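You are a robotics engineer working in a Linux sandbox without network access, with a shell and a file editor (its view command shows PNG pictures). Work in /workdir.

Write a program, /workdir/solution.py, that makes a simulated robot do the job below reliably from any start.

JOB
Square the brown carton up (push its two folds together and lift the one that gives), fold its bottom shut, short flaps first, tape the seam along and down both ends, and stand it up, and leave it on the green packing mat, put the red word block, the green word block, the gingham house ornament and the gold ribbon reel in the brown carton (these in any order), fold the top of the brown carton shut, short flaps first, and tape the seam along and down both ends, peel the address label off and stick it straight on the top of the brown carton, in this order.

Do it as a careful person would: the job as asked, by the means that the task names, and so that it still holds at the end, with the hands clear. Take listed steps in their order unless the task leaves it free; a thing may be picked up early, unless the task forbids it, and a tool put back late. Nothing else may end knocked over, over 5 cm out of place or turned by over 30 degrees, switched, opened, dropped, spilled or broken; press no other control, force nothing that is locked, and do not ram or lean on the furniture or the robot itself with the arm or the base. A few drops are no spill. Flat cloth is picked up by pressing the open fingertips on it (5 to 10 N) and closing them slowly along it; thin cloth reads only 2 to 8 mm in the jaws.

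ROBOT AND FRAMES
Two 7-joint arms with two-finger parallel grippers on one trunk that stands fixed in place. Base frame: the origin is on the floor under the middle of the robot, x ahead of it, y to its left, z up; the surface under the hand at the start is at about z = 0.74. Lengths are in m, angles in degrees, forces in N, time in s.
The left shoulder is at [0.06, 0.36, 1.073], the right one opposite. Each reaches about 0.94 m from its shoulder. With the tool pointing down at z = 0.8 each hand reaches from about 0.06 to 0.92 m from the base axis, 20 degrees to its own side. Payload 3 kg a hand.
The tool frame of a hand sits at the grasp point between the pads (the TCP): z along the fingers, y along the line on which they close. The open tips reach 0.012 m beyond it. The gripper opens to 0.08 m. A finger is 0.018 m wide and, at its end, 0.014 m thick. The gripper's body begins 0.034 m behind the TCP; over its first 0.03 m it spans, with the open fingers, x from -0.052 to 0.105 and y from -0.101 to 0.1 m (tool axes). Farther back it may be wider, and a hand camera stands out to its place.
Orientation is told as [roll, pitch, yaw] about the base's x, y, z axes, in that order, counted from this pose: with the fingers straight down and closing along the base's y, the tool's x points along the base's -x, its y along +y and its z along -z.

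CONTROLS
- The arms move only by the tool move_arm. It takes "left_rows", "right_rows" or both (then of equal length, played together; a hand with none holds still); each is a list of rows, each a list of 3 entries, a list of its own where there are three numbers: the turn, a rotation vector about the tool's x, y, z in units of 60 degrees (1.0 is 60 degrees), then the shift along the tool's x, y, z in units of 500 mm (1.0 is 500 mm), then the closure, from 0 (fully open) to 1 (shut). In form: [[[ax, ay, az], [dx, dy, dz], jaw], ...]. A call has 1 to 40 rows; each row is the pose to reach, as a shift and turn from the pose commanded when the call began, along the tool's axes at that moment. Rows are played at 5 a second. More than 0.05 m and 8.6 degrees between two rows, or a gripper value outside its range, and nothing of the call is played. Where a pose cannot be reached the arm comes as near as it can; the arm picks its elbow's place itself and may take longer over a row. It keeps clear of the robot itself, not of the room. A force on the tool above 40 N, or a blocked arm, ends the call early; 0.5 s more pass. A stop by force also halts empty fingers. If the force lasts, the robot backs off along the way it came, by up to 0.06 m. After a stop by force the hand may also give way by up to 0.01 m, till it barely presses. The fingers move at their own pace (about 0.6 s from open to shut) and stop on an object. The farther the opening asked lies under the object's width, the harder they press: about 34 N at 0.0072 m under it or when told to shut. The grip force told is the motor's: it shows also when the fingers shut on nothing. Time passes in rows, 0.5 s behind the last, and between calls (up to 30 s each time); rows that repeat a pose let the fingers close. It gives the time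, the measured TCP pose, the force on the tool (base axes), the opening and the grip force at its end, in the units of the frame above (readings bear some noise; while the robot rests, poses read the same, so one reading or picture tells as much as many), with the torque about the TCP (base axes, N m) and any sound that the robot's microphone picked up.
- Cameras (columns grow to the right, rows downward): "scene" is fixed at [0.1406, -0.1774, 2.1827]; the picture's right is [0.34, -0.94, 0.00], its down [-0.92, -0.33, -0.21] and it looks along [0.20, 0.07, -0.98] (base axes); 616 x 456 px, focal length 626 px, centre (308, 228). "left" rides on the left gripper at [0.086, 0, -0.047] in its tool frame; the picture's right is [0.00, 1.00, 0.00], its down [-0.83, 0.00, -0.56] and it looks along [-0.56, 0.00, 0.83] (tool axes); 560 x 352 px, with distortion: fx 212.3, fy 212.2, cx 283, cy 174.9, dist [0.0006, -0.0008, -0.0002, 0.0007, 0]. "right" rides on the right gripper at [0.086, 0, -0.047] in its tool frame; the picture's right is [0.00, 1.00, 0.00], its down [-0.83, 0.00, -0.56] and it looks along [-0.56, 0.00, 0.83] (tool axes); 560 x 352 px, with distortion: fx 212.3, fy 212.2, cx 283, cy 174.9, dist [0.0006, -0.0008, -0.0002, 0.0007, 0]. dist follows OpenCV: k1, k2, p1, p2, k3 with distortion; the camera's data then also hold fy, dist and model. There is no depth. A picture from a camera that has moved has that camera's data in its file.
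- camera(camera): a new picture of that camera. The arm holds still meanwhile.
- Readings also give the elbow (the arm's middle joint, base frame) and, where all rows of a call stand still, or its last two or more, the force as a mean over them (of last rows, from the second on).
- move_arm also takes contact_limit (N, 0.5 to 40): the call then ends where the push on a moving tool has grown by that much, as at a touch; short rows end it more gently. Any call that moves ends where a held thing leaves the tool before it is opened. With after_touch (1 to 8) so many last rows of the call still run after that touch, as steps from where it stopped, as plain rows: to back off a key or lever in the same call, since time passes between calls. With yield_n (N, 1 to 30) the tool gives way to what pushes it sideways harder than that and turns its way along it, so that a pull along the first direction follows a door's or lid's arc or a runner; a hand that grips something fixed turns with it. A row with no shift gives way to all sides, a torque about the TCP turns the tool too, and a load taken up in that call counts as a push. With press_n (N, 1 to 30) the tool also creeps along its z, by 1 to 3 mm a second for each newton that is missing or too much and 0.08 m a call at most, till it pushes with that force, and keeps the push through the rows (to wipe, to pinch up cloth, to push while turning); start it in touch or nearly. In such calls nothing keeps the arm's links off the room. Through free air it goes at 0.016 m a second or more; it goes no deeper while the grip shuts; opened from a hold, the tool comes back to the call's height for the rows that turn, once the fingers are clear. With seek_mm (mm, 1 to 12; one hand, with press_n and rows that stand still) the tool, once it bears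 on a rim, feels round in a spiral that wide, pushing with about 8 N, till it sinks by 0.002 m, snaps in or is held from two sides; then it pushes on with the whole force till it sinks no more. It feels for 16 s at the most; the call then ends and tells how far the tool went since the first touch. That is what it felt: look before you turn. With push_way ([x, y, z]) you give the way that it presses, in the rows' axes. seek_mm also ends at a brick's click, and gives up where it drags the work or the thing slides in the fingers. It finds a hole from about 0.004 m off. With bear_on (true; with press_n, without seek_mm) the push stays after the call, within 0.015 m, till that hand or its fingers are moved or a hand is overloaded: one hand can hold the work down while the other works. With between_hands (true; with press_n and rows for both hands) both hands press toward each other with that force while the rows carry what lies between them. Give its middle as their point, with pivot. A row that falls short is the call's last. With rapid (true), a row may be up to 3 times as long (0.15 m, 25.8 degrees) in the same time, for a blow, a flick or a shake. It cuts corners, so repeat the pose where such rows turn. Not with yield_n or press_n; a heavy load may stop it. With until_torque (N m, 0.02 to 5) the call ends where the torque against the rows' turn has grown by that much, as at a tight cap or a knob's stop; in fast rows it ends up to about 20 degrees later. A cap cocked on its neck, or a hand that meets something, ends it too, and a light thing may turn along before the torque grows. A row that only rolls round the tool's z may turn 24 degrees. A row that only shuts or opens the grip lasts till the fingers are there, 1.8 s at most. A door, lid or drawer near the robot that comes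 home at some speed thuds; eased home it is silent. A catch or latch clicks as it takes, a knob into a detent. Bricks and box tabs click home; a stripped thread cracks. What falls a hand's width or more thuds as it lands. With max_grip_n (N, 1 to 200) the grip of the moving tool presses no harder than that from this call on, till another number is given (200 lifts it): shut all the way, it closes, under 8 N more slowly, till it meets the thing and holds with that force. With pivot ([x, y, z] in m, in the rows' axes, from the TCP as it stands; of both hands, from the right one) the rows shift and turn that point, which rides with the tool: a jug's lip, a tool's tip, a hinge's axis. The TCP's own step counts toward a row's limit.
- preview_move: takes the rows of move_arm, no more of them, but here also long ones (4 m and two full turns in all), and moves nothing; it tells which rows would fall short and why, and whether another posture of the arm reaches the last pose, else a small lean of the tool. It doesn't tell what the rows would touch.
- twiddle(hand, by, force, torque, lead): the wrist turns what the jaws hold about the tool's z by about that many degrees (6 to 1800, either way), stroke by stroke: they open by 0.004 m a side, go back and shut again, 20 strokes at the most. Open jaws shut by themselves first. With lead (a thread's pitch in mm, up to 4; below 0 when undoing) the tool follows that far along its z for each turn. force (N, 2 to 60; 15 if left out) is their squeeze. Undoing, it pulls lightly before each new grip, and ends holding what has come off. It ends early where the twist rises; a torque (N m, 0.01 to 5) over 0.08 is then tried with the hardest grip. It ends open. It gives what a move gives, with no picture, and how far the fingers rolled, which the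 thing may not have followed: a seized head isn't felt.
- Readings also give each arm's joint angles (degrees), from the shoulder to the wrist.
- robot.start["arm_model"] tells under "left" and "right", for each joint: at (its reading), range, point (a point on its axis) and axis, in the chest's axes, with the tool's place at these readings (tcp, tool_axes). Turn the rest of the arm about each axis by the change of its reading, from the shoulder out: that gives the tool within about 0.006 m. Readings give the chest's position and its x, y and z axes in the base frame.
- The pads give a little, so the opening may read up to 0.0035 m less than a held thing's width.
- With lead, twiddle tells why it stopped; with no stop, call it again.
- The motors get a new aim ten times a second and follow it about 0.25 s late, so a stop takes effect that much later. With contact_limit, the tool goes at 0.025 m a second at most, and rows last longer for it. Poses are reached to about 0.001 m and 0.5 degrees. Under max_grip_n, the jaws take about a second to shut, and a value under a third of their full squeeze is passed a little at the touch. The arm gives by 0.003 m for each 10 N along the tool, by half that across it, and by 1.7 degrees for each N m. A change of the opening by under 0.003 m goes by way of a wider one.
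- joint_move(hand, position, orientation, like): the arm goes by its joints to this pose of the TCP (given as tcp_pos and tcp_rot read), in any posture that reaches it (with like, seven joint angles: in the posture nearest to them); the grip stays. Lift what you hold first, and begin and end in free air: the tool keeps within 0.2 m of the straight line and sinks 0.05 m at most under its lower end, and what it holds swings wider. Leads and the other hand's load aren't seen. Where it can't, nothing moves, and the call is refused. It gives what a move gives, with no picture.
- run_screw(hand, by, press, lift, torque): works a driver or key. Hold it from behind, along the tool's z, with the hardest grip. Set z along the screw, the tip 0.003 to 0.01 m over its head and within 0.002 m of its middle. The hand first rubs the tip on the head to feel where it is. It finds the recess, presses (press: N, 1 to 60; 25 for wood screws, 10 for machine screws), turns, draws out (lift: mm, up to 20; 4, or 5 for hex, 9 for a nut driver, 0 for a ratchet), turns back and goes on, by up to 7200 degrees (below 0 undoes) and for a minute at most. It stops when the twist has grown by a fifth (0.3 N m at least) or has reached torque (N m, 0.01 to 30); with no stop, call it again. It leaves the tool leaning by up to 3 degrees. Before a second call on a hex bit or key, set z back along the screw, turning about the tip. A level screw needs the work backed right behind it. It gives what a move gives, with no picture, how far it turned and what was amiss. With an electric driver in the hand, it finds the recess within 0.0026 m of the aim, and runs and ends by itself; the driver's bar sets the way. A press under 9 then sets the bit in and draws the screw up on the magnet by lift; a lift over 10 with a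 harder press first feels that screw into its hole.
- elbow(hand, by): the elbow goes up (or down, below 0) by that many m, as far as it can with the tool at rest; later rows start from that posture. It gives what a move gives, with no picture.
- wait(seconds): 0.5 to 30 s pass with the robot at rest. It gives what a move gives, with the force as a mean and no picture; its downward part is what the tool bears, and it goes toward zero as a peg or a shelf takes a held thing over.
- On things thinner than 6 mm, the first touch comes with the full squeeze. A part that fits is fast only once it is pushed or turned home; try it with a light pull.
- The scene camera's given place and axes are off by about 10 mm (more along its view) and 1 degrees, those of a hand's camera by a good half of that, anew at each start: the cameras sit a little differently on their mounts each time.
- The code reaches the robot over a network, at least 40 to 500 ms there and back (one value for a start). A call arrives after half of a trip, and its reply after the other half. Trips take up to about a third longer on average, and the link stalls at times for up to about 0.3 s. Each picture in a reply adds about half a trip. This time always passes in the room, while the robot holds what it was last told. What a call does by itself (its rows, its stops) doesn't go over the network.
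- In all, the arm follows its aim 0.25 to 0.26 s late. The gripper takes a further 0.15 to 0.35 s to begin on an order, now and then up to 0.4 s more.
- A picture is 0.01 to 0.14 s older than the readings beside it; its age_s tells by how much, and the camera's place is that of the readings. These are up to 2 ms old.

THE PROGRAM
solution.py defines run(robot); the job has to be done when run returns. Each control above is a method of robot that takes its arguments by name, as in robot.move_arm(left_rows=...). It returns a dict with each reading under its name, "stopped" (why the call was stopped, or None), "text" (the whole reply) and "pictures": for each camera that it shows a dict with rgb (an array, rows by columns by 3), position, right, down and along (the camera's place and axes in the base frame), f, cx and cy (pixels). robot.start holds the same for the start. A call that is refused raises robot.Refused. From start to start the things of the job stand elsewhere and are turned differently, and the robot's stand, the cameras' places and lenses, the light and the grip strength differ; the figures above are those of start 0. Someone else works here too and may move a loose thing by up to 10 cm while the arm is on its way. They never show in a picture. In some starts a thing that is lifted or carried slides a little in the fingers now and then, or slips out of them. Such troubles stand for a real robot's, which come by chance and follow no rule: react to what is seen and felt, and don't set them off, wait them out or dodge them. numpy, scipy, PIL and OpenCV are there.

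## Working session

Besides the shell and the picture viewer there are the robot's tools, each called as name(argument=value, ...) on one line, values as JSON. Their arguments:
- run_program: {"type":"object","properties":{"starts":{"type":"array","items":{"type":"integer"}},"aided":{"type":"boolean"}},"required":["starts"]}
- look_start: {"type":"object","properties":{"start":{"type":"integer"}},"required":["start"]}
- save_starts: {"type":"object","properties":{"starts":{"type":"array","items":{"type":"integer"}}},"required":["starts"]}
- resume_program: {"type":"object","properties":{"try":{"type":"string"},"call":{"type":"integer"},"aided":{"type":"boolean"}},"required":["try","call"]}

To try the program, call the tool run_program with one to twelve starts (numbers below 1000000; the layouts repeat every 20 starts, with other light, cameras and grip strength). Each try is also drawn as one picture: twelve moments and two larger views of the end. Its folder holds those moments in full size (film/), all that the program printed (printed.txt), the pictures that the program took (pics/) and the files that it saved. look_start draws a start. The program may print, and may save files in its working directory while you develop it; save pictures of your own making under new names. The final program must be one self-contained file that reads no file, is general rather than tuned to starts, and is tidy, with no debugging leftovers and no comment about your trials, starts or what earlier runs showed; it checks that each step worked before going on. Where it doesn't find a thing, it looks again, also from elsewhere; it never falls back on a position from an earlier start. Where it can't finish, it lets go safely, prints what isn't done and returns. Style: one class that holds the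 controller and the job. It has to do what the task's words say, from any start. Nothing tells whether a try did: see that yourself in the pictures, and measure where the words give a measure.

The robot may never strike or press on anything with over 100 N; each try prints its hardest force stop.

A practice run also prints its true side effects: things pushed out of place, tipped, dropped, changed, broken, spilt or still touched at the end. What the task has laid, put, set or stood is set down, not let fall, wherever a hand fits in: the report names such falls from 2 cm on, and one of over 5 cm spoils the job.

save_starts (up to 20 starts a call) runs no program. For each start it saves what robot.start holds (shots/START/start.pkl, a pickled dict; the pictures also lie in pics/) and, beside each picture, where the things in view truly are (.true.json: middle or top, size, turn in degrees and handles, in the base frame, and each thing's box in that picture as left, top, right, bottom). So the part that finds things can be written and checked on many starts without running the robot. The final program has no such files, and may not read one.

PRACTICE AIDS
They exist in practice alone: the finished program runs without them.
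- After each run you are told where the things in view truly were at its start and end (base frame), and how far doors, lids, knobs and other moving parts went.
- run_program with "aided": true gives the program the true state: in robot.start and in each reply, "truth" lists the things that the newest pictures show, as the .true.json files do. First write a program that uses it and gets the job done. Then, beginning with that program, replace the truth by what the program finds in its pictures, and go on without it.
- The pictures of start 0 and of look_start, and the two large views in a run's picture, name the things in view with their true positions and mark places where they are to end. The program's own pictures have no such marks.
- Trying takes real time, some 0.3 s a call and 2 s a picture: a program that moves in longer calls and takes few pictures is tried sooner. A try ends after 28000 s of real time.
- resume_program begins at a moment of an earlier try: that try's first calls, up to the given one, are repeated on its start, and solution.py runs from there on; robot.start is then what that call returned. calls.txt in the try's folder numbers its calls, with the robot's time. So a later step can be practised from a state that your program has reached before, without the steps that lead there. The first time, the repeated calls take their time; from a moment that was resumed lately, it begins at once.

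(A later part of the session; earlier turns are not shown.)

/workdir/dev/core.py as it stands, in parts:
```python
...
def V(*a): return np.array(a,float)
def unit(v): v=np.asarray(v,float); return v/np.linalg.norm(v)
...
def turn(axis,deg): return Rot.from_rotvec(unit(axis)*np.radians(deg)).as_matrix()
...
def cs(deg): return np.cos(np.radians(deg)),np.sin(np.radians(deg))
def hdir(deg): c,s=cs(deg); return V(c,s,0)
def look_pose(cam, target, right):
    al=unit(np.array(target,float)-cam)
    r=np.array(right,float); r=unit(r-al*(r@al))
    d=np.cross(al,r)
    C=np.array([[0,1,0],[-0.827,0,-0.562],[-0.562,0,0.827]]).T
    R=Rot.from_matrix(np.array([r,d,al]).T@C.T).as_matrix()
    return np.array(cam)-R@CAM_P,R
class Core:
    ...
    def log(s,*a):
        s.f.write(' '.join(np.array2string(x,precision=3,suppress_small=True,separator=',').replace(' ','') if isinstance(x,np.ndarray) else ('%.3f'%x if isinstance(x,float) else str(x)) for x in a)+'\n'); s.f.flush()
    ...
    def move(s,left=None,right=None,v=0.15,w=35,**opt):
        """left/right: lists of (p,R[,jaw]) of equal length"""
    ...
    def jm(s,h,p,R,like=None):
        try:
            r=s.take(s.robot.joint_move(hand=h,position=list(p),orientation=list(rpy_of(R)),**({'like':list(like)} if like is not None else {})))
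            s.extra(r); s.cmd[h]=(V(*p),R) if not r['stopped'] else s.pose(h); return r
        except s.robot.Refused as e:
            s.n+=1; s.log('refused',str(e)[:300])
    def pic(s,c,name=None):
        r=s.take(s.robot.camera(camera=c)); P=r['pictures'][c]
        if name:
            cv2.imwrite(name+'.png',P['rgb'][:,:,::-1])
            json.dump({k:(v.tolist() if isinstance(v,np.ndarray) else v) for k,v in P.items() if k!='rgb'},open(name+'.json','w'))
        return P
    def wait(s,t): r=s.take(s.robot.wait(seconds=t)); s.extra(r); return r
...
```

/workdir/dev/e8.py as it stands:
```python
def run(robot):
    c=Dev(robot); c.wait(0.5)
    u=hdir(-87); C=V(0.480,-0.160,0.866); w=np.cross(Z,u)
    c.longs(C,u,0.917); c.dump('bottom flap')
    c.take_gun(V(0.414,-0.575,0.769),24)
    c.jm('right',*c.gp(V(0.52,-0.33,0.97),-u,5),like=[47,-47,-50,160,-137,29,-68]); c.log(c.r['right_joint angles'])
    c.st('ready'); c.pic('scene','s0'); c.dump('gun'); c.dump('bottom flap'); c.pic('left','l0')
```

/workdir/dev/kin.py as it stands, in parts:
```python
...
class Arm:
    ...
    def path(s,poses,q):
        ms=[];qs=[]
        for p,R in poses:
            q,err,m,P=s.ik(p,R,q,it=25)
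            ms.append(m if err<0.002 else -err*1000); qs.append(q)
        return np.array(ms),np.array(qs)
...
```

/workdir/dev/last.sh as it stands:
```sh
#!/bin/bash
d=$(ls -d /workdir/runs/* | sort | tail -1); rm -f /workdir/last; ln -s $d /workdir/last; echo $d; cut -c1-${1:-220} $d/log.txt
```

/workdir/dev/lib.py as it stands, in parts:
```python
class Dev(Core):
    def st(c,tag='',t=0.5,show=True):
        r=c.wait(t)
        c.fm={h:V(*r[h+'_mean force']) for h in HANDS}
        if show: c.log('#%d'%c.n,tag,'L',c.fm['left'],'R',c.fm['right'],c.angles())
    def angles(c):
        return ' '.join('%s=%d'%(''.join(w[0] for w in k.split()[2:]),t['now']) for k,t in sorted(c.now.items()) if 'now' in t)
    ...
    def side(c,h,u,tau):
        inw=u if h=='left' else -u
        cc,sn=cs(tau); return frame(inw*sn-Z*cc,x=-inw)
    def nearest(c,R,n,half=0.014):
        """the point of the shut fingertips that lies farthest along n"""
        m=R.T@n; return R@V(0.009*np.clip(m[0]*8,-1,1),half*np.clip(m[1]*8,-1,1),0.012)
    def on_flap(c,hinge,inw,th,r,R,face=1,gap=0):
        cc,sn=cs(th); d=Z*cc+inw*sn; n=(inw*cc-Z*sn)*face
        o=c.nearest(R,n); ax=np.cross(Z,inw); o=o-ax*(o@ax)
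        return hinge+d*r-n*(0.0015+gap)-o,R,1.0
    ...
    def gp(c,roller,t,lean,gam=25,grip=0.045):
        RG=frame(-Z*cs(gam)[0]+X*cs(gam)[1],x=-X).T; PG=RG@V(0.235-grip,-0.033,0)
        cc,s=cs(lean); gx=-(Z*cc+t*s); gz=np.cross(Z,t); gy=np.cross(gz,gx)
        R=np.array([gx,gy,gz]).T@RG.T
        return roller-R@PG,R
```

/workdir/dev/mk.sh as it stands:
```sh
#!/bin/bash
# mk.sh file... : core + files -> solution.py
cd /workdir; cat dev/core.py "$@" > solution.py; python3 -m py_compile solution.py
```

resume_program(try="runs/022_start0", call=187, aided=true)

```text
start 0: the program crashed; ended at 329 s after 14 calls; force stops 1, the hardest at 43 N; side effects: order back bottom is still touched; order front bottom is still touched; picture: runs/024_start0/film.png
truly, at the start (base frame, m): green packing mat top [0.466, -0.185, 0.74], turned -90.0 degrees; red word block middle [0.48, 0.197, 0.758], turned 6.0 degrees; brown carton inside top [0.416, -0.161, 0.818], turned -80.0 degrees; green word block middle [0.363, 0.28, 0.758], turned -130.0 degrees; gingham house ornament middle [0.381, 0.039, 0.751], turned -166.0 degrees; gold ribbon reel middle [0.38, 0.152, 0.754], turned 53.0 degrees; address label middle [0.611, 0.14, 0.815], turned -110.0 degrees; label feeder middle [0.647, 0.127, 0.777], turned -110.0 degrees; brown carton back top flap middle [0.574, -0.286, 0.751], turned to 0.0 degrees (shut 90.0, open 0.0); brown carton back wall middle [0.486, -0.301, 0.751], turned to 178.0 degrees (shut 90.0, open 0.0); red tape gun middle [0.491, -0.519, 0.769], turned 24.0 degrees; brown carton back bottom flap middle [0.399, -0.316, 0.751], turned to 0.0 degrees (shut 90.0, open 0.0); brown carton front top flap middle [0.548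, -0.138, 0.742], turned to 0.0 degrees (shut 90.0, open 0.0); carton leaflet middle [0.868, -0.276, 0.873], turned -83.0 degrees; brown carton left top flap middle [0.538, -0.104, 0.748], turned to 0.0 degrees (shut 90.0, open 0.0); brown carton left wall middle [0.454, -0.119, 0.748], turned to 2.0 degrees (shut 90.0, open 0.0)
truly, at the end (base frame, m): brown carton middle [0.407, -0.163, 0.866], turned -82.0 degrees; red word block middle [0.48, 0.197, 0.758], turned 6.0 degrees; brown carton inside top [0.483, -0.153, 0.911], turned -82.0 degrees; green word block middle [0.363, 0.28, 0.758], turned -130.0 degrees; gingham house ornament middle [0.381, 0.039, 0.751], turned -166.0 degrees; gold ribbon reel middle [0.38, 0.152, 0.754], turned 53.0 degrees; address label middle [0.611, 0.14, 0.815], turned -110.0 degrees; brown carton front bottom flap middle [0.445, -0.158, 0.918], turned to 88.8 degrees (shut 90.0, open 0.0); brown carton back bottom flap middle [0.524, -0.154, 0.927], turned to 74.6 degrees (shut 90.0, open 0.0); brown carton right bottom flap middle [0.495, -0.229, 0.91], turned to 95.4 degrees (shut 90.0, open 0.0); brown carton left bottom flap middle [0.473, -0.083, 0.91], turned to 95.0 degrees (shut 90.0, open 0.0); brown carton back wall middle [0.56, -0.149, 0.866], turned to 92.6 degrees (shut 90.0, open 0.0); brown carton right wall middle [0.499, -0.267, 0.866], turned to 87.4 degrees (shut 90.0, open 0.0); brown carton left wall middle [0.469, -0.045, 0.866], turned to 87.4 degrees (shut 90.0, open 0.0); brown carton front top flap middle [0.407, -0.163, 0.778], turned to -1.0 degrees (shut 90.0, open 0.0); brown carton left top flap middle [0.469, -0.045, 0.781], turned to 0.0 degrees (shut 90.0, open 0.0)
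truly, parts that move: brown carton back top flap turns from 90 (shut) to 0 (open) degrees: 0 at the start, 0 to 5.3 on the way, 3.5 at the end; brown carton back wall turns from 90 (shut) to 0 (open) degrees: 178 at the start, 91.1 to 178 on the way, 92.6 at the end; brown carton back bottom flap turns from 90 (shut) to 0 (open) degrees: 0 at the start, -44.4 to 74.8 on the way, 74.6 at the end; brown carton front top flap turns from 90 (shut) to 0 (open) degrees: 0 at the start, -1 to 0 on the way, -1 at the end; brown carton left top flap turns from 90 (shut) to 0 (open) degrees: 0 at the start, 0 to 0 on the way, 0 at the end; brown carton left wall turns from 90 (shut) to 0 (open) degrees: 2 at the start, 2 to 88.9 on the way, 87.4 at the end; brown carton left bottom flap turns from 90 (shut) to 0 (open) degrees: 94.8 at the start, 94.7 to 95 on the way, 95 at the end; brown carton right bottom flap turns from 90 (shut) to 0 (open) degrees: 95.5 at the start, 95.4 to 95.5 on the way, 95.4 at the end
Traceback (most recent call last):
  File "solution.py", line 236, in run
    c.longs(C,u,0.917); c.dump('bottom flap')
    ~~~~~~~^^^^^^^^^^^
  File "solution.py", line 211, in longs
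    both((90,0,-0.003),v=0.04); c.st(90)
    ~~~~^^^^^^^^^^^^^^^^^^^^^^
  File "solution.py", line 207, in both
    if c.move(left=[hand('left',*s) for s in st],right=[hand('right',*s) for s in st],**opt)['stopped']: raise RuntimeError
                                                                                                         ^^^^^^^^^^^^^^^^^^
RuntimeError
```

```bash
cd /workdir; dev/last.sh; tail -1 last/calls.txt; dev/m 2 1 s0.png l0.png
```

```text
/workdir/runs/024_start0
#5 0 L [1.34,0.04,0.12] R [-0.9,-0.15,0.07] bbf=3 btf=1 bw=92 fbf=-4 lbf=94 ltf=0 lw=87 rbf=95 rtf=0 rw=87
#7 20 L [2.1,0.87,-0.33] R [-2.3,-0.79,0.03] bbf=19 btf=1 bw=92 fbf=30 lbf=94 ltf=0 lw=87 rbf=95 rtf=0 rw=87
#9 40 L [3.22,0.79,0.56] R [-3.01,0.2,3.38] bbf=37 btf=1 bw=92 fbf=55 lbf=94 ltf=0 lw=87 rbf=95 rtf=0 rw=87
#11 60 L [1.95,-0.43,4.39] R [-1.49,1.75,4.16] bbf=55 btf=1 bw=92 fbf=76 lbf=94 ltf=0 lw=87 rbf=95 rtf=0 rw=87
  short left 0.013 [19.3, 22.7, 30.4, 117.6, 21.2, 22.0, -58.7]
#13 80 L [16.52,-1.1,13.14] R [-18.6,-1.84,2.9] bbf=70 btf=5 bw=92 fbf=90 lbf=94 ltf=0 lw=87 rbf=95 rtf=0 rw=87
  #14 stopped in row 3 (left hand): passed its limit at 43 N (the readings are from after the stop) (hand on the other arm) 
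201 329.1 s move_arm[ WARN:0@0.007] global loadsave.cpp:275 findDecoder imread_('s0.png'): can't open/read file: check file path/integrity
Traceback (most recent call last):
  File "/workdir/dev/mont.py", line 10, in <module>
    im=cv2.resize(im,None,fx=sc,fy=sc,interpolation=cv2.INTER_CUBIC if sc>1 else cv2.INTER_AREA)
cv2.error: OpenCV(4.12.0) /io/opencv/modules/imgproc/src/resize.cpp:4208: error: (-215:Assertion failed) !ssize.empty() in function 'resize'
```

View /workdir/view/a.png

```text
The path /workdir/view/a.png does not exist. Please provide a valid path.
```

```bash
cd /workdir; cat >> dev/lib.py <<'E'
    def longs(c,C,u,zl,th0=-44):
        w=np.cross(Z,u); C=V(*C[:2],zl); J=1-0.033/0.08
        def hand(h,th,gap=0,up=0):
            k=-1 if h=='left' else 1; R=c.side(h,u,48 if k<0 else 14); s=-0.074 if k<0 else -0.024
            if h=='right': th=np.interp(th,[-90,0,35,72,90],[-90,0,53,90,90])
            p,R,j=c.on_flap(C-k*w*0.0765+u*s,k*w,th,0.06,R,1,gap)
            if th<0: p=C-k*w*(0.0765+0.074*cs(-th)[1]+0.0155+gap)+u*s+Z*(0.074*cs(th)[0]-0.014-c.nearest(R,-Z)[2])
            elif th<20: p=p+Z*(0.06*cs(th)[0]+0.0015*cs(th)[1]-c.nearest(R,-Z)[2]+zl-p[2])
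            if h=='left': p=p-w*0.0305; j=J
            return p+Z*up,R,j
        def both(*st,**opt):
            if c.move(left=[hand('left',*s) for s in st],right=[hand('right',*s) for s in st],**opt)['stopped']: raise RuntimeError
        both((th0,0.012,0.11),v=0.2); both((th0,0.012),v=0.1)
        both((th0,),(-30,),(-15,),(-1,),v=0.1); c.st(0)
        for a in (20,40,60,80): both((a-10,),(a,),v=0.08); c.st(a)
        both((90,0,-0.005),v=0.04); c.st(90)
        p,R=c.cmd['right']
        c.move(right=[(p+Z*0.03+u*0.01,R),(p+Z*0.12+u*0.2,R)],v=0.15); c.st('right off')
E
dev/mk.sh dev/lib.py dev/e8.py
```

```text
(no output)
```

resume_program(try="runs/022_start0", call=187, aided=true)

```text
start 0: the program ran to its end; ended at 353 s after 27 calls; force stops 0; side effects: order back bottom is still touched; order front bottom is still touched; order gun is still touched; picture: runs/025_start0/film.png
truly, at the start (base frame, m): green packing mat top [0.466, -0.185, 0.74], turned -90.0 degrees; red word block middle [0.48, 0.197, 0.758], turned 6.0 degrees; brown carton inside top [0.416, -0.161, 0.818], turned -80.0 degrees; green word block middle [0.363, 0.28, 0.758], turned -130.0 degrees; gingham house ornament middle [0.381, 0.039, 0.751], turned -166.0 degrees; gold ribbon reel middle [0.38, 0.152, 0.754], turned 53.0 degrees; address label middle [0.611, 0.14, 0.815], turned -110.0 degrees; label feeder middle [0.647, 0.127, 0.777], turned -110.0 degrees; brown carton back top flap middle [0.574, -0.286, 0.751], turned to 0.0 degrees (shut 90.0, open 0.0); brown carton back wall middle [0.486, -0.301, 0.751], turned to 178.0 degrees (shut 90.0, open 0.0); red tape gun middle [0.491, -0.519, 0.769], turned 24.0 degrees; brown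 carton back bottom flap middle [0.399, -0.316, 0.751], turned to 0.0 degrees (shut 90.0, open 0.0); brown carton front top flap middle [0.548, -0.138, 0.742], turned to 0.0 degrees (shut 90.0, open 0.0); carton leaflet middle [0.868, -0.276, 0.873], turned -83.0 degrees; brown carton left top flap middle [0.538, -0.104, 0.748], turned to 0.0 degrees (shut 90.0, open 0.0); brown carton left wall middle [0.454, -0.119, 0.748], turned to 2.0 degrees (shut 90.0, open 0.0)
truly, at the end (base frame, m): brown carton middle [0.414, -0.165, 0.866], turned -83.0 degrees; red word block middle [0.48, 0.197, 0.758], turned 6.0 degrees; brown carton inside top [0.49, -0.155, 0.911], turned -83.0 degrees; green word block middle [0.363, 0.28, 0.758], turned -130.0 degrees; gingham house ornament middle [0.381, 0.039, 0.751], turned -166.0 degrees; gold ribbon reel middle [0.38, 0.152, 0.754], turned 53.0 degrees; address label middle [0.611, 0.14, 0.815], turned -110.0 degrees; brown carton left bottom flap middle [0.48, -0.086, 0.91], turned to 94.7 degrees (shut 90.0, open 0.0); brown carton front bottom flap middle [0.452, -0.16, 0.917], turned to 90.4 degrees (shut 90.0, open 0.0); red tape gun middle [0.522, -0.368, 1.11], turned -88.0 degrees; brown carton left wall middle [0.477, -0.048, 0.866], turned to 87.4 degrees (shut 90.0, open 0.0); brown carton back bottom flap middle [0.53, -0.157, 0.917], turned to 90.0 degrees (shut 90.0, open 0.0); brown carton back wall middle [0.567, -0.153, 0.866], turned to 92.6 degrees (shut 90.0, open 0.0); brown carton right bottom flap middle [0.501, -0.232, 0.91], turned to 95.4 degrees (shut 90.0, open 0.0); brown carton front top flap middle [0.415, -0.165, 0.778], turned to 1.1 degrees (shut 90.0, open 0.0); label feeder middle [0.647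, 0.127, 0.777], turned -110.0 degrees
truly, parts that move: brown carton back top flap turns from 90 (shut) to 0 (open) degrees: 0 at the start, -0.2 to 8.5 on the way, 5.8 at the end; brown carton back wall turns from 90 (shut) to 0 (open) degrees: 178 at the start, 91.1 to 178 on the way, 92.6 at the end; brown carton back bottom flap turns from 90 (shut) to 0 (open) degrees: 0 at the start, -44.4 to 90 on the way, 90 at the end; brown carton front top flap turns from 90 (shut) to 0 (open) degrees: 0 at the start, 0 to 1.1 on the way, 1.1 at the end; brown carton left top flap turns from 90 (shut) to 0 (open) degrees: 0 at the start, 0 to 0 on the way, 0 at the end; brown carton left wall turns from 90 (shut) to 0 (open) degrees: 2 at the start, 2 to 88.9 on the way, 87.4 at the end; brown carton left bottom flap turns from 90 (shut) to 0 (open) degrees: 94.8 at the start, 94.7 to 94.8 on the way, 94.7 at the end; brown carton right bottom flap turns from 90 (shut) to 0 (open) degrees: 95.5 at the start, 95.4 to 95.5 on the way, 95.4 at the end
```

```bash
cd /workdir; dev/last.sh; tail -1 last/calls.txt; dev/m 2 1 s0.png l0.png
```

```text
/workdir/runs/025_start0
#5 0 L [1.46,0.23,-0.51] R [-1.41,-0.34,0.08] bbf=0 btf=1 bw=92 fbf=-2 lbf=94 ltf=0 lw=87 rbf=95 rtf=0 rw=87
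#7 20 L [2.19,1.56,-0.16] R [-2.42,-1.11,-0.13] bbf=21 btf=1 bw=92 fbf=27 lbf=94 ltf=0 lw=87 rbf=95 rtf=0 rw=87
#9 40 L [2.22,0.39,2.71] R [-2.53,-0.95,3.35] bbf=37 btf=1 bw=92 fbf=56 lbf=94 ltf=0 lw=87 rbf=95 rtf=0 rw=87
#11 60 L [1.88,0.42,3.78] R [-0.59,-1.05,4.22] bbf=56 btf=0 bw=92 fbf=76 lbf=94 ltf=0 lw=87 rbf=95 rtf=0 rw=87
#13 80 L [0.9,0.25,3.6] R [-2.29,-0.15,4.88] bbf=79 btf=8 bw=92 fbf=89 lbf=94 ltf=0 lw=87 rbf=95 rtf=0 rw=87
#15 90 L [5.03,-0.86,7.11] R [-6.66,-1.09,13.1] bbf=89 btf=8 bw=92 fbf=90 lbf=94 ltf=0 lw=87 rbf=95 rtf=0 rw=87
#17 right off L [-1.19,0.87,8.83] R [0.13,0.03,-0.11] bbf=89 btf=6 bw=92 fbf=90 lbf=94 ltf=0 lw=87 rbf=95 rtf=0 rw=87
   back bottom flap [0.568,-0.152,0.917] [0.12,-0.99,0.] 89.900
   front bottom flap [0.415,-0.164,0.917] [-0.12,0.99,0.] 90.200
   left bottom flap [0.478,-0.047,0.913] [1.,0.08,0.] 94.700
   right bottom flap [0.505,-0.269,0.913] [-1.,-0.08,0.] 95.400
w 0.022 33.900 [98.8, -35.2, -134.8, 152.3, 9.2, -8.6, -77.1]
#23 gun L [-1.41,1.06,8.67] R [0.29,0.07,-4.06] bbf=90 btf=5 bw=92 fbf=90 lbf=94 ltf=0 lw=87 rbf=95 rw=87
[-0.19, 0.25, 0.01]
[29.7, -37.6, -36.0, 150.0, -119.3, 9.1, -85.3]
#25 ready L [-1.07,0.74,8.96] R [-0.2,-0.06,-3.99] bbf=90 btf=5 bw=92 fbf=90 lbf=94 ltf=0 lw=87 rbf=95 rw=87
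   red tape gun -88.000
   back bottom flap [0.568,-0.153,0.917] [0.12,-0.99,0.] 90.000
   front bottom flap [0.414,-0.165,0.917] [-0.12,0.99,0.] 90.400
   left bottom flap [0.478,-0.048,0.913] [1.,0.08,0.] 94.700
   right bottom flap [0.504,-0.27,0.913] [-1.,-0.08,0.] 95.400
214 352.6 s camera
```

View /workdir/view/a.png

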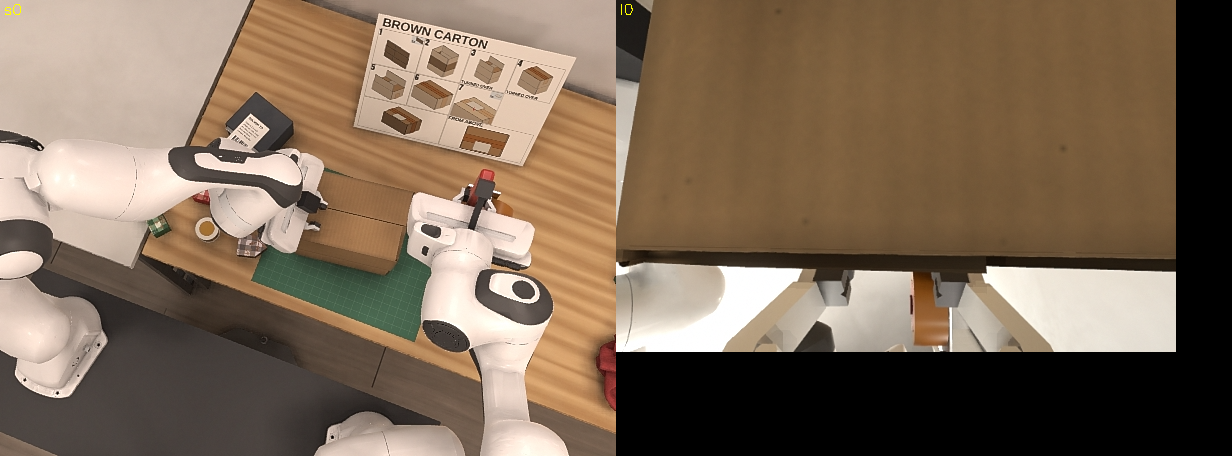

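```bash
cd /workdir; cat > dev/e9.py <<'E'
def run(robot):
    c=Dev(robot); c.wait(0.5)
    u=hdir(-84); C=V(0.491,-0.159,0.9185); t=-u
    def go(s,z,lean,**opt): return c.move(right=c.gp(C+t*s+Z*z,t,lean),**opt)
    def st(tag):
        r=c.wait(0.5); c.log('#%d'%c.n,tag,V(*r['left_mean force']),V(*r['right_mean force']),r['right_ft_torque'],c.angles()[:14],[k for k in c.now if 'tape' in k and 'gun' not in k])
    go(-0.16,0.02,3); go(-0.15,-0.05,3); st('near')
    go(-0.11,-0.05,3,contact_limit=2.5); st('touch')
    s=(c.cmd['right'][0]-c.gp(C,t,3)[0])@t; c.log('s',s)
    s+=0.004
    for z in (-0.05,-0.045,-0.035,-0.02,-0.005): go(s,z,3,v=0.03); st(z)
    go(s+0.003,0.005,3,v=0.03); st('edge')
    go(s+0.012,0.010,3,v=0.03); st('edge2')
    for ss in (-0.1,-0.08,-0.06): go(ss,0.010,3,v=0.03); st(ss)
    c.pic('scene','s0')
E
dev/mk.sh dev/lib.py dev/e9.py
```

```text
(no output)
```

resume_program(try="runs/025_start0", call=214, aided=true)

```text
start 0: the program ran to its end; ended at 390 s after 27 calls; force stops 0; side effects: order back bottom is still touched; order front bottom is still touched; order gun is still touched; picture: runs/026_start0/film.png
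truly, at the start (base frame, m): green packing mat top [0.466, -0.185, 0.74], turned -90.0 degrees; red word block middle [0.48, 0.197, 0.758], turned 6.0 degrees; brown carton inside top [0.416, -0.161, 0.818], turned -80.0 degrees; green word block middle [0.363, 0.28, 0.758], turned -130.0 degrees; gingham house ornament middle [0.381, 0.039, 0.751], turned -166.0 degrees; gold ribbon reel middle [0.38, 0.152, 0.754], turned 53.0 degrees; address label middle [0.611, 0.14, 0.815], turned -110.0 degrees; label feeder middle [0.647, 0.127, 0.777], turned -110.0 degrees; brown carton back top flap middle [0.574, -0.286, 0.751], turned to 0.0 degrees (shut 90.0, open 0.0); brown carton back wall middle [0.486, -0.301, 0.751], turned to 178.0 degrees (shut 90.0, open 0.0); red tape gun middle [0.491, -0.519, 0.769], turned 24.0 degrees; brown carton back bottom flap middle [0.399, -0.316, 0.751], turned to 0.0 degrees (shut 90.0, open 0.0); brown carton front top flap middle [0.548, -0.138, 0.742], turned to 0.0 degrees (shut 90.0, open 0.0); carton leaflet middle [0.868, -0.276, 0.873], turned -83.0 degrees; brown carton left top flap middle [0.538, -0.104, 0.748], turned to 0.0 degrees (shut 90.0, open 0.0); brown carton left wall middle [0.454, -0.119, 0.748], turned to 2.0 degrees (shut 90.0, open 0.0)
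truly, at the end (base frame, m): brown carton middle [0.414, -0.163, 0.866], turned -82.0 degrees; red word block middle [0.48, 0.197, 0.758], turned 6.0 degrees; green word block middle [0.363, 0.28, 0.758], turned -130.0 degrees; gingham house ornament middle [0.381, 0.039, 0.751], turned -166.0 degrees; gold ribbon reel middle [0.38, 0.152, 0.754], turned 53.0 degrees; address label middle [0.611, 0.14, 0.815], turned -110.0 degrees; brown carton left bottom flap middle [0.48, -0.081, 0.91], turned to 94.7 degrees (shut 90.0, open 0.0); brown carton front bottom flap middle [0.452, -0.157, 0.918], turned to 89.0 degrees (shut 90.0, open 0.0); red tape gun middle [0.506, -0.278, 1.073], turned -84.0 degrees; brown carton left wall middle [0.475, -0.043, 0.866], turned to 88.7 degrees (shut 90.0, open 0.0); brown carton back bottom flap middle [0.529, -0.15, 0.918], turned to 88.9 degrees (shut 90.0, open 0.0); brown carton right bottom flap middle [0.502, -0.227, 0.91], turned to 95.3 degrees (shut 90.0, open 0.0); brown carton front top flap middle [0.415, -0.163, 0.778], turned to 1.3 degrees (shut 90.0, open 0.0); brown carton right wall middle [0.506, -0.264, 0.866], turned to 88.7 degrees (shut 90.0, open 0.0); label feeder middle [0.647, 0.127, 0.777], turned -110.0 degrees
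truly, parts that move: brown carton back top flap turns from 90 (shut) to 0 (open) degrees: 0 at the start, -0.2 to 8.5 on the way, 1.8 at the end; brown carton back wall turns from 90 (shut) to 0 (open) degrees: 178 at the start, 91.1 to 178 on the way, 91.3 at the end; brown carton back bottom flap turns from 90 (shut) to 0 (open) degrees: 0 at the start, -44.4 to 90 on the way, 88.9 at the end; brown carton front top flap turns from 90 (shut) to 0 (open) degrees: 0 at the start, 0 to 1.3 on the way, 1.3 at the end; brown carton left top flap turns from 90 (shut) to 0 (open) degrees: 0 at the start, 0 to 0 on the way, 0 at the end; brown carton left wall turns from 90 (shut) to 0 (open) degrees: 2 at the start, 2 to 88.9 on the way, 88.7 at the end; brown carton left bottom flap turns from 90 (shut) to 0 (open) degrees: 94.8 at the start, 94.7 to 94.8 on the way, 94.7 at the end; brown carton right bottom flap turns from 90 (shut) to 0 (open) degrees: 95.5 at the start, 95.3 to 95.5 on the way, 95.3 at the end
```

```bash
cd /workdir; dev/last.sh; tail -1 last/calls.txt; dev/m 1 1.5 s0.png
```

```text
/workdir/runs/026_start0
#4 near [-1.33,0.55,8.95] [0.11,-0.05,-4.46] [0.13, 0.03, 0.0] bbf=90 btf=5 b []
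  #5 stopped in row 2 (right hand): changed by as much as was asked 
#6 touch [-0.43,1.62,5.07] [0.16,-1.64,-3.79] [-0.19, -0.06, -0.04] bbf=88 btf=3 b []
s -0.122
#8 -0.050 [-0.95,3.03,5.06] [0.59,-4.71,-3.74] [-0.77, -0.07, -0.06] bbf=88 btf=3 b []
#10 -0.045 [-1.03,3.26,5.09] [0.38,-4.07,-3.95] [-0.69, -0.07, -0.06] bbf=88 btf=3 b []
  #11  heard: rip
#12 -0.035 [-0.84,3.26,5.1] [0.45,-4.29,-4.41] [-0.76, -0.04, -0.05] bbf=88 btf=3 b []
  #13  heard: rip
#14 -0.020 [-0.42,3.2,4.77] [-0.03,-4.52,-4.26] [-0.77, -0.03, -0.05] bbf=88 btf=2 b []
  #15  heard: rip
#16 -0.005 [-0.62,3.03,5.24] [0.61,-4.2,-4.44] [-0.68, -0.04, -0.06] bbf=88 btf=2 b []
#18 edge [-0.4,3.23,4.99] [0.34,-4.74,-3.15] [-0.87, -0.1, -0.05] bbf=88 btf=2 b []
  #19  heard: rip
#20 edge2 [-0.38,3.31,5.05] [0.61,-5.67,-2.52] [-1.02, -0.13, -0.08] bbf=88 btf=2 b []
#22 -0.100 [-0.54,3.39,4.98] [1.02,-6.07,-1.] [-1.07, -0.2, -0.04] bbf=88 btf=2 b []
#24 -0.080 [-0.33,3.2,4.88] [1.46,-7.22,1.74] [-1.3, -0.3, -0.07] bbf=88 btf=2 b []
#26 -0.060 [-0.74,3.29,4.85] [1.34,-7.51,1.36] [-1.42, -0.37, -0.05] bbf=88 btf=1 b []
241 389.7 s camera
```

View /workdir/view/a.png

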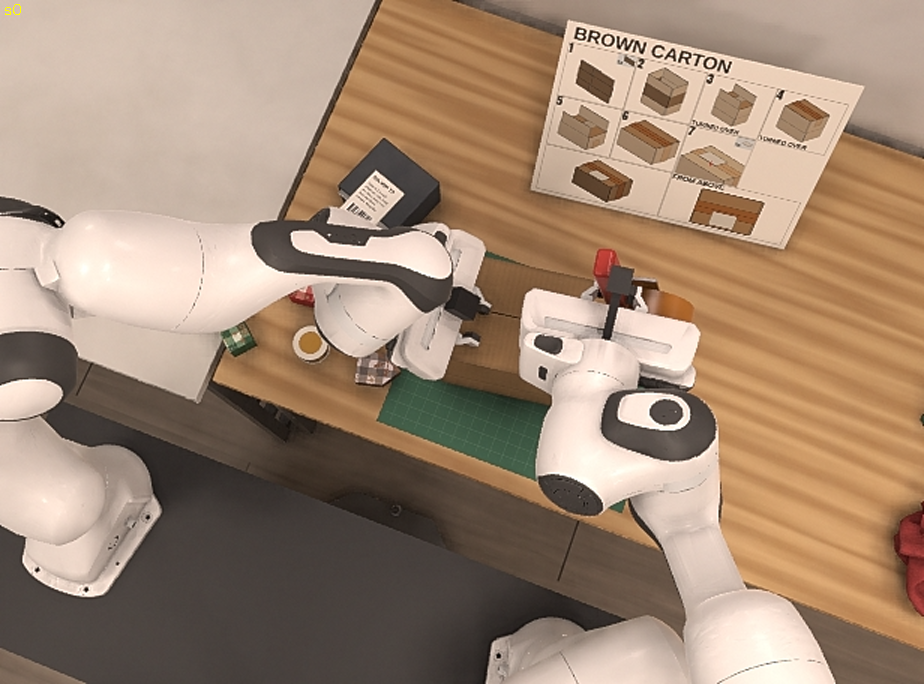

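```bash
cd /workdir
python3 - <<'E'
import json
for l in open('/workdir/runs/026_start0/truth.jsonl'):
    d=json.loads(l)
    for t in d['truth']:
        if 'gun' in t['name'] and d['n']%2==0: print(d['n'],t['centre'],t['handles'],t['yaw'],t['tilt'],t['foot_top_z'])
E
ls runs/026_start0/film
```

```text
0 [0.522, -0.368, 1.11] [[0.521, -0.343, 1.202]] -88.0 90 [0.952, 1.268]
2 [0.513, -0.359, 1.076] [[0.511, -0.337, 1.168]] -90.0 90 [0.919, 1.233]
4 [0.511, -0.352, 1.007] [[0.509, -0.329, 1.099]] -89.0 90 [0.85, 1.164]
6 [0.508, -0.325, 1.007] [[0.506, -0.301, 1.1]] -87.0 90 [0.85, 1.165]
8 [0.51, -0.322, 1.007] [[0.507, -0.298, 1.098]] -83.0 90 [0.849, 1.164]
10 [0.509, -0.322, 1.011] [[0.506, -0.298, 1.103]] -83.0 90 [0.853, 1.169]
12 [0.511, -0.322, 1.022] [[0.508, -0.298, 1.114]] -84.0 90 [0.865, 1.18]
14 [0.51, -0.322, 1.037] [[0.507, -0.297, 1.129]] -84.0 90 [0.879, 1.194]
16 [0.511, -0.322, 1.051] [[0.508, -0.298, 1.143]] -83.0 90 [0.894, 1.209]
18 [0.51, -0.32, 1.062] [[0.508, -0.295, 1.153]] -83.0 90 [0.904, 1.22]
20 [0.509, -0.313, 1.068] [[0.507, -0.287, 1.159]] -82.0 90 [0.909, 1.227]
22 [0.509, -0.308, 1.069] [[0.505, -0.28, 1.16]] -81.0 90 [0.909, 1.229]
24 [0.508, -0.293, 1.072] [[0.503, -0.256, 1.159]] -83.0 90 [0.908, 1.235]
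26 [0.506, -0.278, 1.073] [[0.501, -0.234, 1.157]] -84.0 89 [0.908, 1.239]
00_304s.png
01_321s.png
02_321s.png
03_338s.png
04_338s.png
05_357s.png
06_357s.png
07_377s.png
08_377s.png
09_390s.png
10_390s.png
11_390s.png
```

```bash
cd /workdir; sed -i 's/V(0.235-grip,-0.033,0)/V(0.2415-grip,-0.0305,0)/' dev/lib.py; cat > dev/e9.py <<'E'
def run(robot):
    c=Dev(robot); c.wait(0.5)
    u=hdir(-84); C=V(0.491,-0.159,0.9185); t=-u
    def go(*st,**opt): return c.move(right=[c.gp(C+t*s+Z*z,t,lean) for s,z,lean in st],**opt)
    def st(tag):
        r=c.wait(0.5); c.log('#%d'%c.n,tag,V(*r['left_mean force']),V(*r['right_mean force']),r['right_ft_torque'],c.angles(),[k for k in c.now if 'tape' in k and 'gun' not in k])
    p,R=c.cmd['left']
    c.move(left=[(p,R)]*8,press_n=14,push_way=list(R.T@-Z),bear_on=True); st('bear')
    go((-0.16,0.02,3),(-0.14,-0.055,3)); st('near')
    go((-0.11,-0.055,3),contact_limit=2.5); st('touch')
    s=(c.cmd['right'][0]-c.gp(C,t,3)[0])@t; c.log('s',s)
    s+=0.003
    go((s,-0.055,3),(s,0.0,3),v=0.04); st('up')
    go((s+0.001,0.006,3),(s+0.005,0.010,3),(s+0.012,0.011,3),v=0.03); st('edge')
    for ss in (-0.09,-0.06,-0.04): go((ss,0.009,8),v=0.04); st(ss)
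    p,R=c.cmd['left']
    c.move(left=[(p+Z*0.02+t*0.005,R),(p+Z*0.08+t*0.1,R)],v=0.05); st('left off')
    c.move(left=look_pose(V(0.62,0.06,1.06),(0.5,-0.2,0.92),(-1,0,0))); c.pic('left','l0')
E
dev/mk.sh dev/lib.py dev/e9.py
```

```text
(no output)
```

resume_program(try="runs/025_start0", call=214, aided=true)

```text
start 0: the program crashed; ended at 391 s after 20 calls; force stops 0; side effects: order gun is still touched; picture: runs/027_start0/film.png
truly, at the start (base frame, m): green packing mat top [0.466, -0.185, 0.74], turned -90.0 degrees; red word block middle [0.48, 0.197, 0.758], turned 6.0 degrees; brown carton inside top [0.416, -0.161, 0.818], turned -80.0 degrees; green word block middle [0.363, 0.28, 0.758], turned -130.0 degrees; gingham house ornament middle [0.381, 0.039, 0.751], turned -166.0 degrees; gold ribbon reel middle [0.38, 0.152, 0.754], turned 53.0 degrees; address label middle [0.611, 0.14, 0.815], turned -110.0 degrees; label feeder middle [0.647, 0.127, 0.777], turned -110.0 degrees; brown carton back top flap middle [0.574, -0.286, 0.751], turned to 0.0 degrees (shut 90.0, open 0.0); brown carton back wall middle [0.486, -0.301, 0.751], turned to 178.0 degrees (shut 90.0, open 0.0); red tape gun middle [0.491, -0.519, 0.769], turned 24.0 degrees; brown carton back bottom flap middle [0.399, -0.316, 0.751], turned to 0.0 degrees (shut 90.0, open 0.0); brown carton front top flap middle [0.548, -0.138, 0.742], turned to 0.0 degrees (shut 90.0, open 0.0); carton leaflet middle [0.868, -0.276, 0.873], turned -83.0 degrees; brown carton left top flap middle [0.538, -0.104, 0.748], turned to 0.0 degrees (shut 90.0, open 0.0); brown carton left wall middle [0.454, -0.119, 0.748], turned to 2.0 degrees (shut 90.0, open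 0.0)
truly, at the end (base frame, m): brown carton middle [0.414, -0.164, 0.866], turned -83.0 degrees; red word block middle [0.48, 0.197, 0.758], turned 6.0 degrees; green word block middle [0.363, 0.28, 0.758], turned -130.0 degrees; gingham house ornament middle [0.381, 0.039, 0.751], turned -166.0 degrees; gold ribbon reel middle [0.38, 0.152, 0.754], turned 53.0 degrees; address label middle [0.611, 0.14, 0.815], turned -110.0 degrees; red tape gun middle [0.5, -0.226, 1.079], turned -86.0 degrees; brown carton left bottom flap middle [0.48, -0.085, 0.91], turned to 94.7 degrees (shut 90.0, open 0.0); brown carton left wall middle [0.477, -0.047, 0.866], turned to 87.4 degrees (shut 90.0, open 0.0); brown carton back bottom flap middle [0.529, -0.157, 0.918], turned to 89.2 degrees (shut 90.0, open 0.0); brown carton front bottom flap middle [0.452, -0.159, 0.918], turned to 89.2 degrees (shut 90.0, open 0.0); label feeder middle [0.647, 0.127, 0.777], turned -110.0 degrees; brown carton front top flap middle [0.415, -0.164, 0.778], turned to 0.9 degrees (shut 90.0, open 0.0)
truly, parts that move: brown carton back top flap turns from 90 (shut) to 0 (open) degrees: 0 at the start, 0 to 0 on the way, 0 at the end; brown carton back wall turns from 90 (shut) to 0 (open) degrees: 178 at the start, 92.6 to 178 on the way, 92.6 at the end; brown carton back bottom flap turns from 90 (shut) to 0 (open) degrees: 0 at the start, 0 to 90.2 on the way, 89.2 at the end; brown carton front top flap turns from 90 (shut) to 0 (open) degrees: 0 at the start, 0 to 1.1 on the way, 0.9 at the end; brown carton left top flap turns from 90 (shut) to 0 (open) degrees: 0 at the start, 0 to 0 on the way, 0 at the end; brown carton left wall turns from 90 (shut) to 0 (open) degrees: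 2 at the start, 2 to 87.4 on the way, 87.4 at the end; brown carton left bottom flap turns from 90 (shut) to 0 (open) degrees: 94.7 at the start, 94.7 to 94.7 on the way, 94.7 at the end; brown carton front bottom flap turns from 90 (shut) to 0 (open) degrees: 90.4 at the start, 89.2 to 90.4 on the way, 89.2 at the end
Traceback (most recent call last):
  File "solution.py", line 268, in run
    c.move(left=look_pose(V(0.62,0.06,1.06),(0.5,-0.2,0.92),(-1,0,0))); c.pic('left','l0')
    ~~~~~~^^^^^^^^^^^^^^^^^^^^^^^^^^^^^^^^^^^^^^^^^^^^^^^^^^^^^^^^^^^^
  File "solution.py", line 78, in move
    s.log('  q',*[s.r[h+'_joint angles'] for h in paths]); raise RuntimeError('out of reach')
                                                           ^^^^^^^^^^^^^^^^^^^^^^^^^^^^^^^^^^
RuntimeError: out of reach
```

```bash
cd /workdir; dev/last.sh 150; tail -1 last/calls.txt; dev/m 1 1.5 l0.png
```

```text
/workdir/runs/027_start0
#3 bear [-2.22,0.97,13.8] [0.04,-0.06,-4.33] [0.11, -0.03, 0.0] bbf=90 bw=92 fbf=90 ftf=0 lbf=94 lw=87 rbf=95 []
#5 near [-0.76,1.19,14.1] [-0.2,0.13,-4.34] [0.09, 0.01, 0.02] bbf=90 bw=92 fbf=90 ftf=0 lbf=94 lw=87 rbf=95 []
  #6 stopped in row 1 (right hand): changed by as much as was asked 
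#7 touch [-1.,1.59,14.22] [0.19,-2.02,-3.94] [-0.32, -0.06, -0.03] bbf=90 bw=92 fbf=90 ftf=0 lbf=94 lw=87 rbf=95 []
s -0.125
  #8  heard: rip
#9 up [-1.26,1.46,13.9] [0.45,-1.14,-2.3] [-0.14, 0.0, 0.01] bbf=90 bw=92 fbf=90 ftf=0 lbf=94 lw=87 rbf=95 []
#11 edge [-1.35,1.19,13.83] [0.07,0.25,-4.12] [0.1, 0.02, 0.01] bbf=90 bw=92 fbf=90 ftf=0 lbf=94 lw=87 rbf=95 []
#13 -0.090 [-0.95,1.15,14.17] [0.04,-0.33,-4.11] [0.13, 0.05, 0.02] bbf=90 bw=92 fbf=90 ftf=0 lbf=94 lw=87 rbf=95 []
#15 -0.060 [-0.91,1.19,13.88] [-0.04,0.11,-4.] [0.12, 0.03, 0.0] bbf=90 bw=92 fbf=90 ftf=0 lbf=94 lw=87 rbf=95 []
#17 -0.040 [-0.95,1.25,13.9] [-0.05,0.05,-4.2] [0.11, 0.03, 0.0] bbf=90 bw=92 fbf=90 ftf=0 lbf=94 lw=87 rbf=95 []
  #18  heard: snap, rip
#19 left off [-0.19,0.12,-0.21] [0.32,-0.03,-1.69] [0.11, 0.03, 0.01] bbf=89 bw=92 fbf=89 ftf=0 lbf=94 lw=87 rbf=95 []
  #20  left hand out of reach, approached as far as the arm can: row 15 (row 15: joint 5, 7 at its end (1 is at the shoulder); short by 0.002 m and 3.
  q [-75.2, -72.0, 98.2, 143.1, 163.6, 111.1, -208.7]
234 391.2 s move_arm[ WARN:0@0.007] global loadsave.cpp:275 findDecoder imread_('l0.png'): can't open/read file: check file path/integrity
Traceback (most recent call last):
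  File "/workdir/dev/mont.py", line 10, in <module>
    im=cv2.resize(im,None,fx=sc,fy=sc,interpolation=cv2.INTER_CUBIC if sc>1 else cv2.INTER_AREA)
cv2.error: OpenCV(4.12.0) /io/opencv/modules/imgproc/src/resize.cpp:4208: error: (-215:Assertion failed) !ssize.empty() in function 'resize'
```

View /workdir/view/a.png

```text
The path /workdir/view/a.png does not exist. Please provide a valid path.
```

```bash
cd /workdir; cat >> dev/lib.py <<'E'
    def peek(c,h,cam,tgt,name,like=None):
        import sys; sys.path.insert(0,'/workdir/dev')
        al=unit(V(*tgt)-V(*cam)); r0=unit(np.cross(al,Z))
        for roll in (0,180,90,-90):
            p,R=look_pose(V(*cam),tgt,turn(al,roll)@r0)
            if c.jm(h,p,R,like): return c.pic(h,name)
E
cat > dev/e9.py <<'E'
def run(robot):
    c=Dev(robot); c.wait(0.5)
    p,R=c.cmd['left']
    c.move(left=(V(0.6,0.12,1.05),R))
    c.move(left=(V(0.66,0.0,1.02),turn(Z,-35)@c.side('left',-Y,35))); c.pic('left','l0')
    c.move(left=(V(0.68,-0.12,1.0),turn(Z,-75)@c.side('left',-Y,25))); c.pic('left','l1'); c.log(c.r['left_joint angles'])
    c.move(left=(V(0.66,-0.22,0.99),turn(Z,-100)@c.side('left',-Y,20))); c.pic('left','l2'); c.log(c.r['left_joint angles'])
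E
dev/mk.sh dev/lib.py dev/e9.py
```

```text
(no output)
```

resume_program(try="runs/027_start0", call=233)

```text
start 0: the program crashed; ended at 395 s after 5 calls; force stops 0; side effects: order gun is still touched; picture: runs/028_start0/film.png
truly, at the start (base frame, m): green packing mat top [0.466, -0.185, 0.74], turned -90.0 degrees; red word block middle [0.48, 0.197, 0.758], turned 6.0 degrees; brown carton inside top [0.416, -0.161, 0.818], turned -80.0 degrees; green word block middle [0.363, 0.28, 0.758], turned -130.0 degrees; gingham house ornament middle [0.381, 0.039, 0.751], turned -166.0 degrees; gold ribbon reel middle [0.38, 0.152, 0.754], turned 53.0 degrees; address label middle [0.611, 0.14, 0.815], turned -110.0 degrees; label feeder middle [0.647, 0.127, 0.777], turned -110.0 degrees; brown carton back top flap middle [0.574, -0.286, 0.751], turned to 0.0 degrees (shut 90.0, open 0.0); brown carton back wall middle [0.486, -0.301, 0.751], turned to 178.0 degrees (shut 90.0, open 0.0); red tape gun middle [0.491, -0.519, 0.769], turned 24.0 degrees; brown carton back bottom flap middle [0.399, -0.316, 0.751], turned to 0.0 degrees (shut 90.0, open 0.0); brown carton front top flap middle [0.548, -0.138, 0.742], turned to 0.0 degrees (shut 90.0, open 0.0); carton leaflet middle [0.868, -0.276, 0.873], turned -83.0 degrees; brown carton left top flap middle [0.538, -0.104, 0.748], turned to 0.0 degrees (shut 90.0, open 0.0); brown carton left wall middle [0.454, -0.119, 0.748], turned to 2.0 degrees (shut 90.0, open 0.0)
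truly, at the end (base frame, m): brown carton middle [0.414, -0.164, 0.866], turned -83.0 degrees; red word block middle [0.48, 0.197, 0.758], turned 6.0 degrees; brown carton inside top [0.49, -0.155, 0.911], turned -83.0 degrees; green word block middle [0.363, 0.28, 0.758], turned -130.0 degrees; gingham house ornament middle [0.381, 0.039, 0.751], turned -166.0 degrees; gold ribbon reel middle [0.38, 0.152, 0.754], turned 53.0 degrees; address label middle [0.611, 0.14, 0.815], turned -110.0 degrees; red tape gun middle [0.5, -0.226, 1.079], turned -86.0 degrees; brown carton back bottom flap middle [0.529, -0.157, 0.918], turned to 89.2 degrees (shut 90.0, open 0.0); brown carton back wall middle [0.567, -0.152, 0.866], turned to 92.6 degrees (shut 90.0, open 0.0); brown carton left bottom flap middle [0.48, -0.085, 0.91], turned to 94.7 degrees (shut 90.0, open 0.0); brown carton front bottom flap middle [0.452, -0.159, 0.918], turned to 89.2 degrees (shut 90.0, open 0.0); brown carton left wall middle [0.477, -0.047, 0.866], turned to 87.4 degrees (shut 90.0, open 0.0); brown carton back top flap middle [0.566, -0.152, 0.778], turned to 1.3 degrees (shut 90.0, open 0.0); brown carton left top flap middle [0.477, -0.047, 0.782], turned to 0.0 degrees (shut 90.0, open 0.0); label feeder middle [0.647, 0.127, 0.777], turned -110.0 degrees
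truly, parts that move: brown carton back top flap turns from 90 (shut) to 0 (open) degrees: 0 at the start, 0 to 1.3 on the way, 1.3 at the end; brown carton back wall turns from 90 (shut) to 0 (open) degrees: 178 at the start, 92.6 to 178 on the way, 92.6 at the end; brown carton back bottom flap turns from 90 (shut) to 0 (open) degrees: 0 at the start, 0 to 90.2 on the way, 89.2 at the end; brown carton front top flap turns from 90 (shut) to 0 (open) degrees: 0 at the start, 0 to 1.1 on the way, 0.9 at the end; brown carton left top flap turns from 90 (shut) to 0 (open) degrees: 0 at the start, 0 to 0 on the way, 0 at the end; brown carton left wall turns from 90 (shut) to 0 (open) degrees: 2 at the start, 2 to 87.4 on the way, 87.4 at the end; brown carton left bottom flap turns from 90 (shut) to 0 (open) degrees: 94.7 at the start, 94.7 to 94.7 on the way, 94.7 at the end; brown carton front bottom flap turns from 90 (shut) to 0 (open) degrees: 90.4 at the start, 89.2 to 90.4 on the way, 89.2 at the end
Traceback (most recent call last):
  File "solution.py", line 262, in run
    c.move(left=(V(0.68,-0.12,1.0),turn(Z,-75)@c.side('left',-Y,25))); c.pic('left','l1'); c.log(c.r['left_joint angles'])
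    ~~~~~~^^^^^^^^^^^^^^^^^^^^^^^^^^^^^^^^^^^^^^^^^^^^^^^^^^^^^^^^^^^
  File "solution.py", line 78, in move
    s.log('  q',*[s.r[h+'_joint angles'] for h in paths]); raise RuntimeError('out of reach')
                                                           ^^^^^^^^^^^^^^^^^^^^^^^^^^^^^^^^^^
RuntimeError: out of reach
```

```bash
cd /workdir; dev/last.sh 150; tail -1 last/calls.txt; cd last; ../dev/m 3 1 l?.png 2>/dev/null || /workdir/dev/m 3 1 l?.png
```

```text
/workdir/runs/028_start0
  #5  left hand out of reach, approached as far as the arm can: row 4 (row 4: the arm is stretched; short by 0.011 m and 3.0 degrees)
  q [20.5, 65.7, 25.7, 27.0, 3.6, 101.5, -113.7]
238 394.9 s move_arm
```

View /workdir/view/a.png

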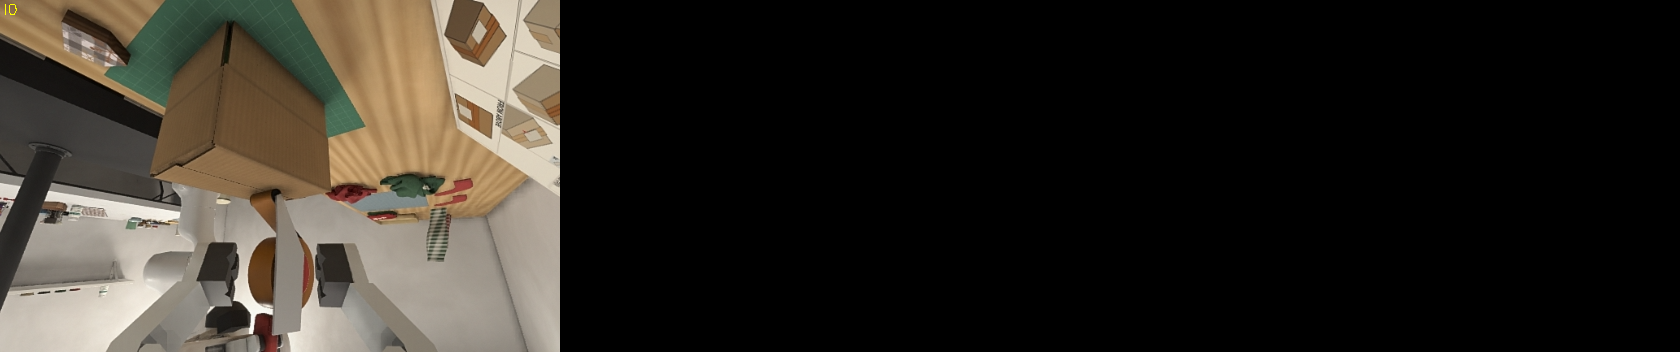

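```bash
cd /workdir; cat > dev/e9.py <<'E'
def run(robot):
    c=Dev(robot); c.wait(0.5)
    p,R=c.cmd['left']
    c.move(left=(V(0.6,0.12,1.05),R))
    c.move(left=(V(0.62,-0.06,1.03),turn(Z,-35)@c.side('left',-Y,0))); c.pic('left','l0')
    c.move(left=(V(0.61,-0.2,0.98),turn(Z,-70)@c.side('left',-Y,0))); c.pic('left','l1'); c.log(c.r['left_joint angles'])
E
dev/mk.sh dev/lib.py dev/e9.py
```

```text
(no output)
```

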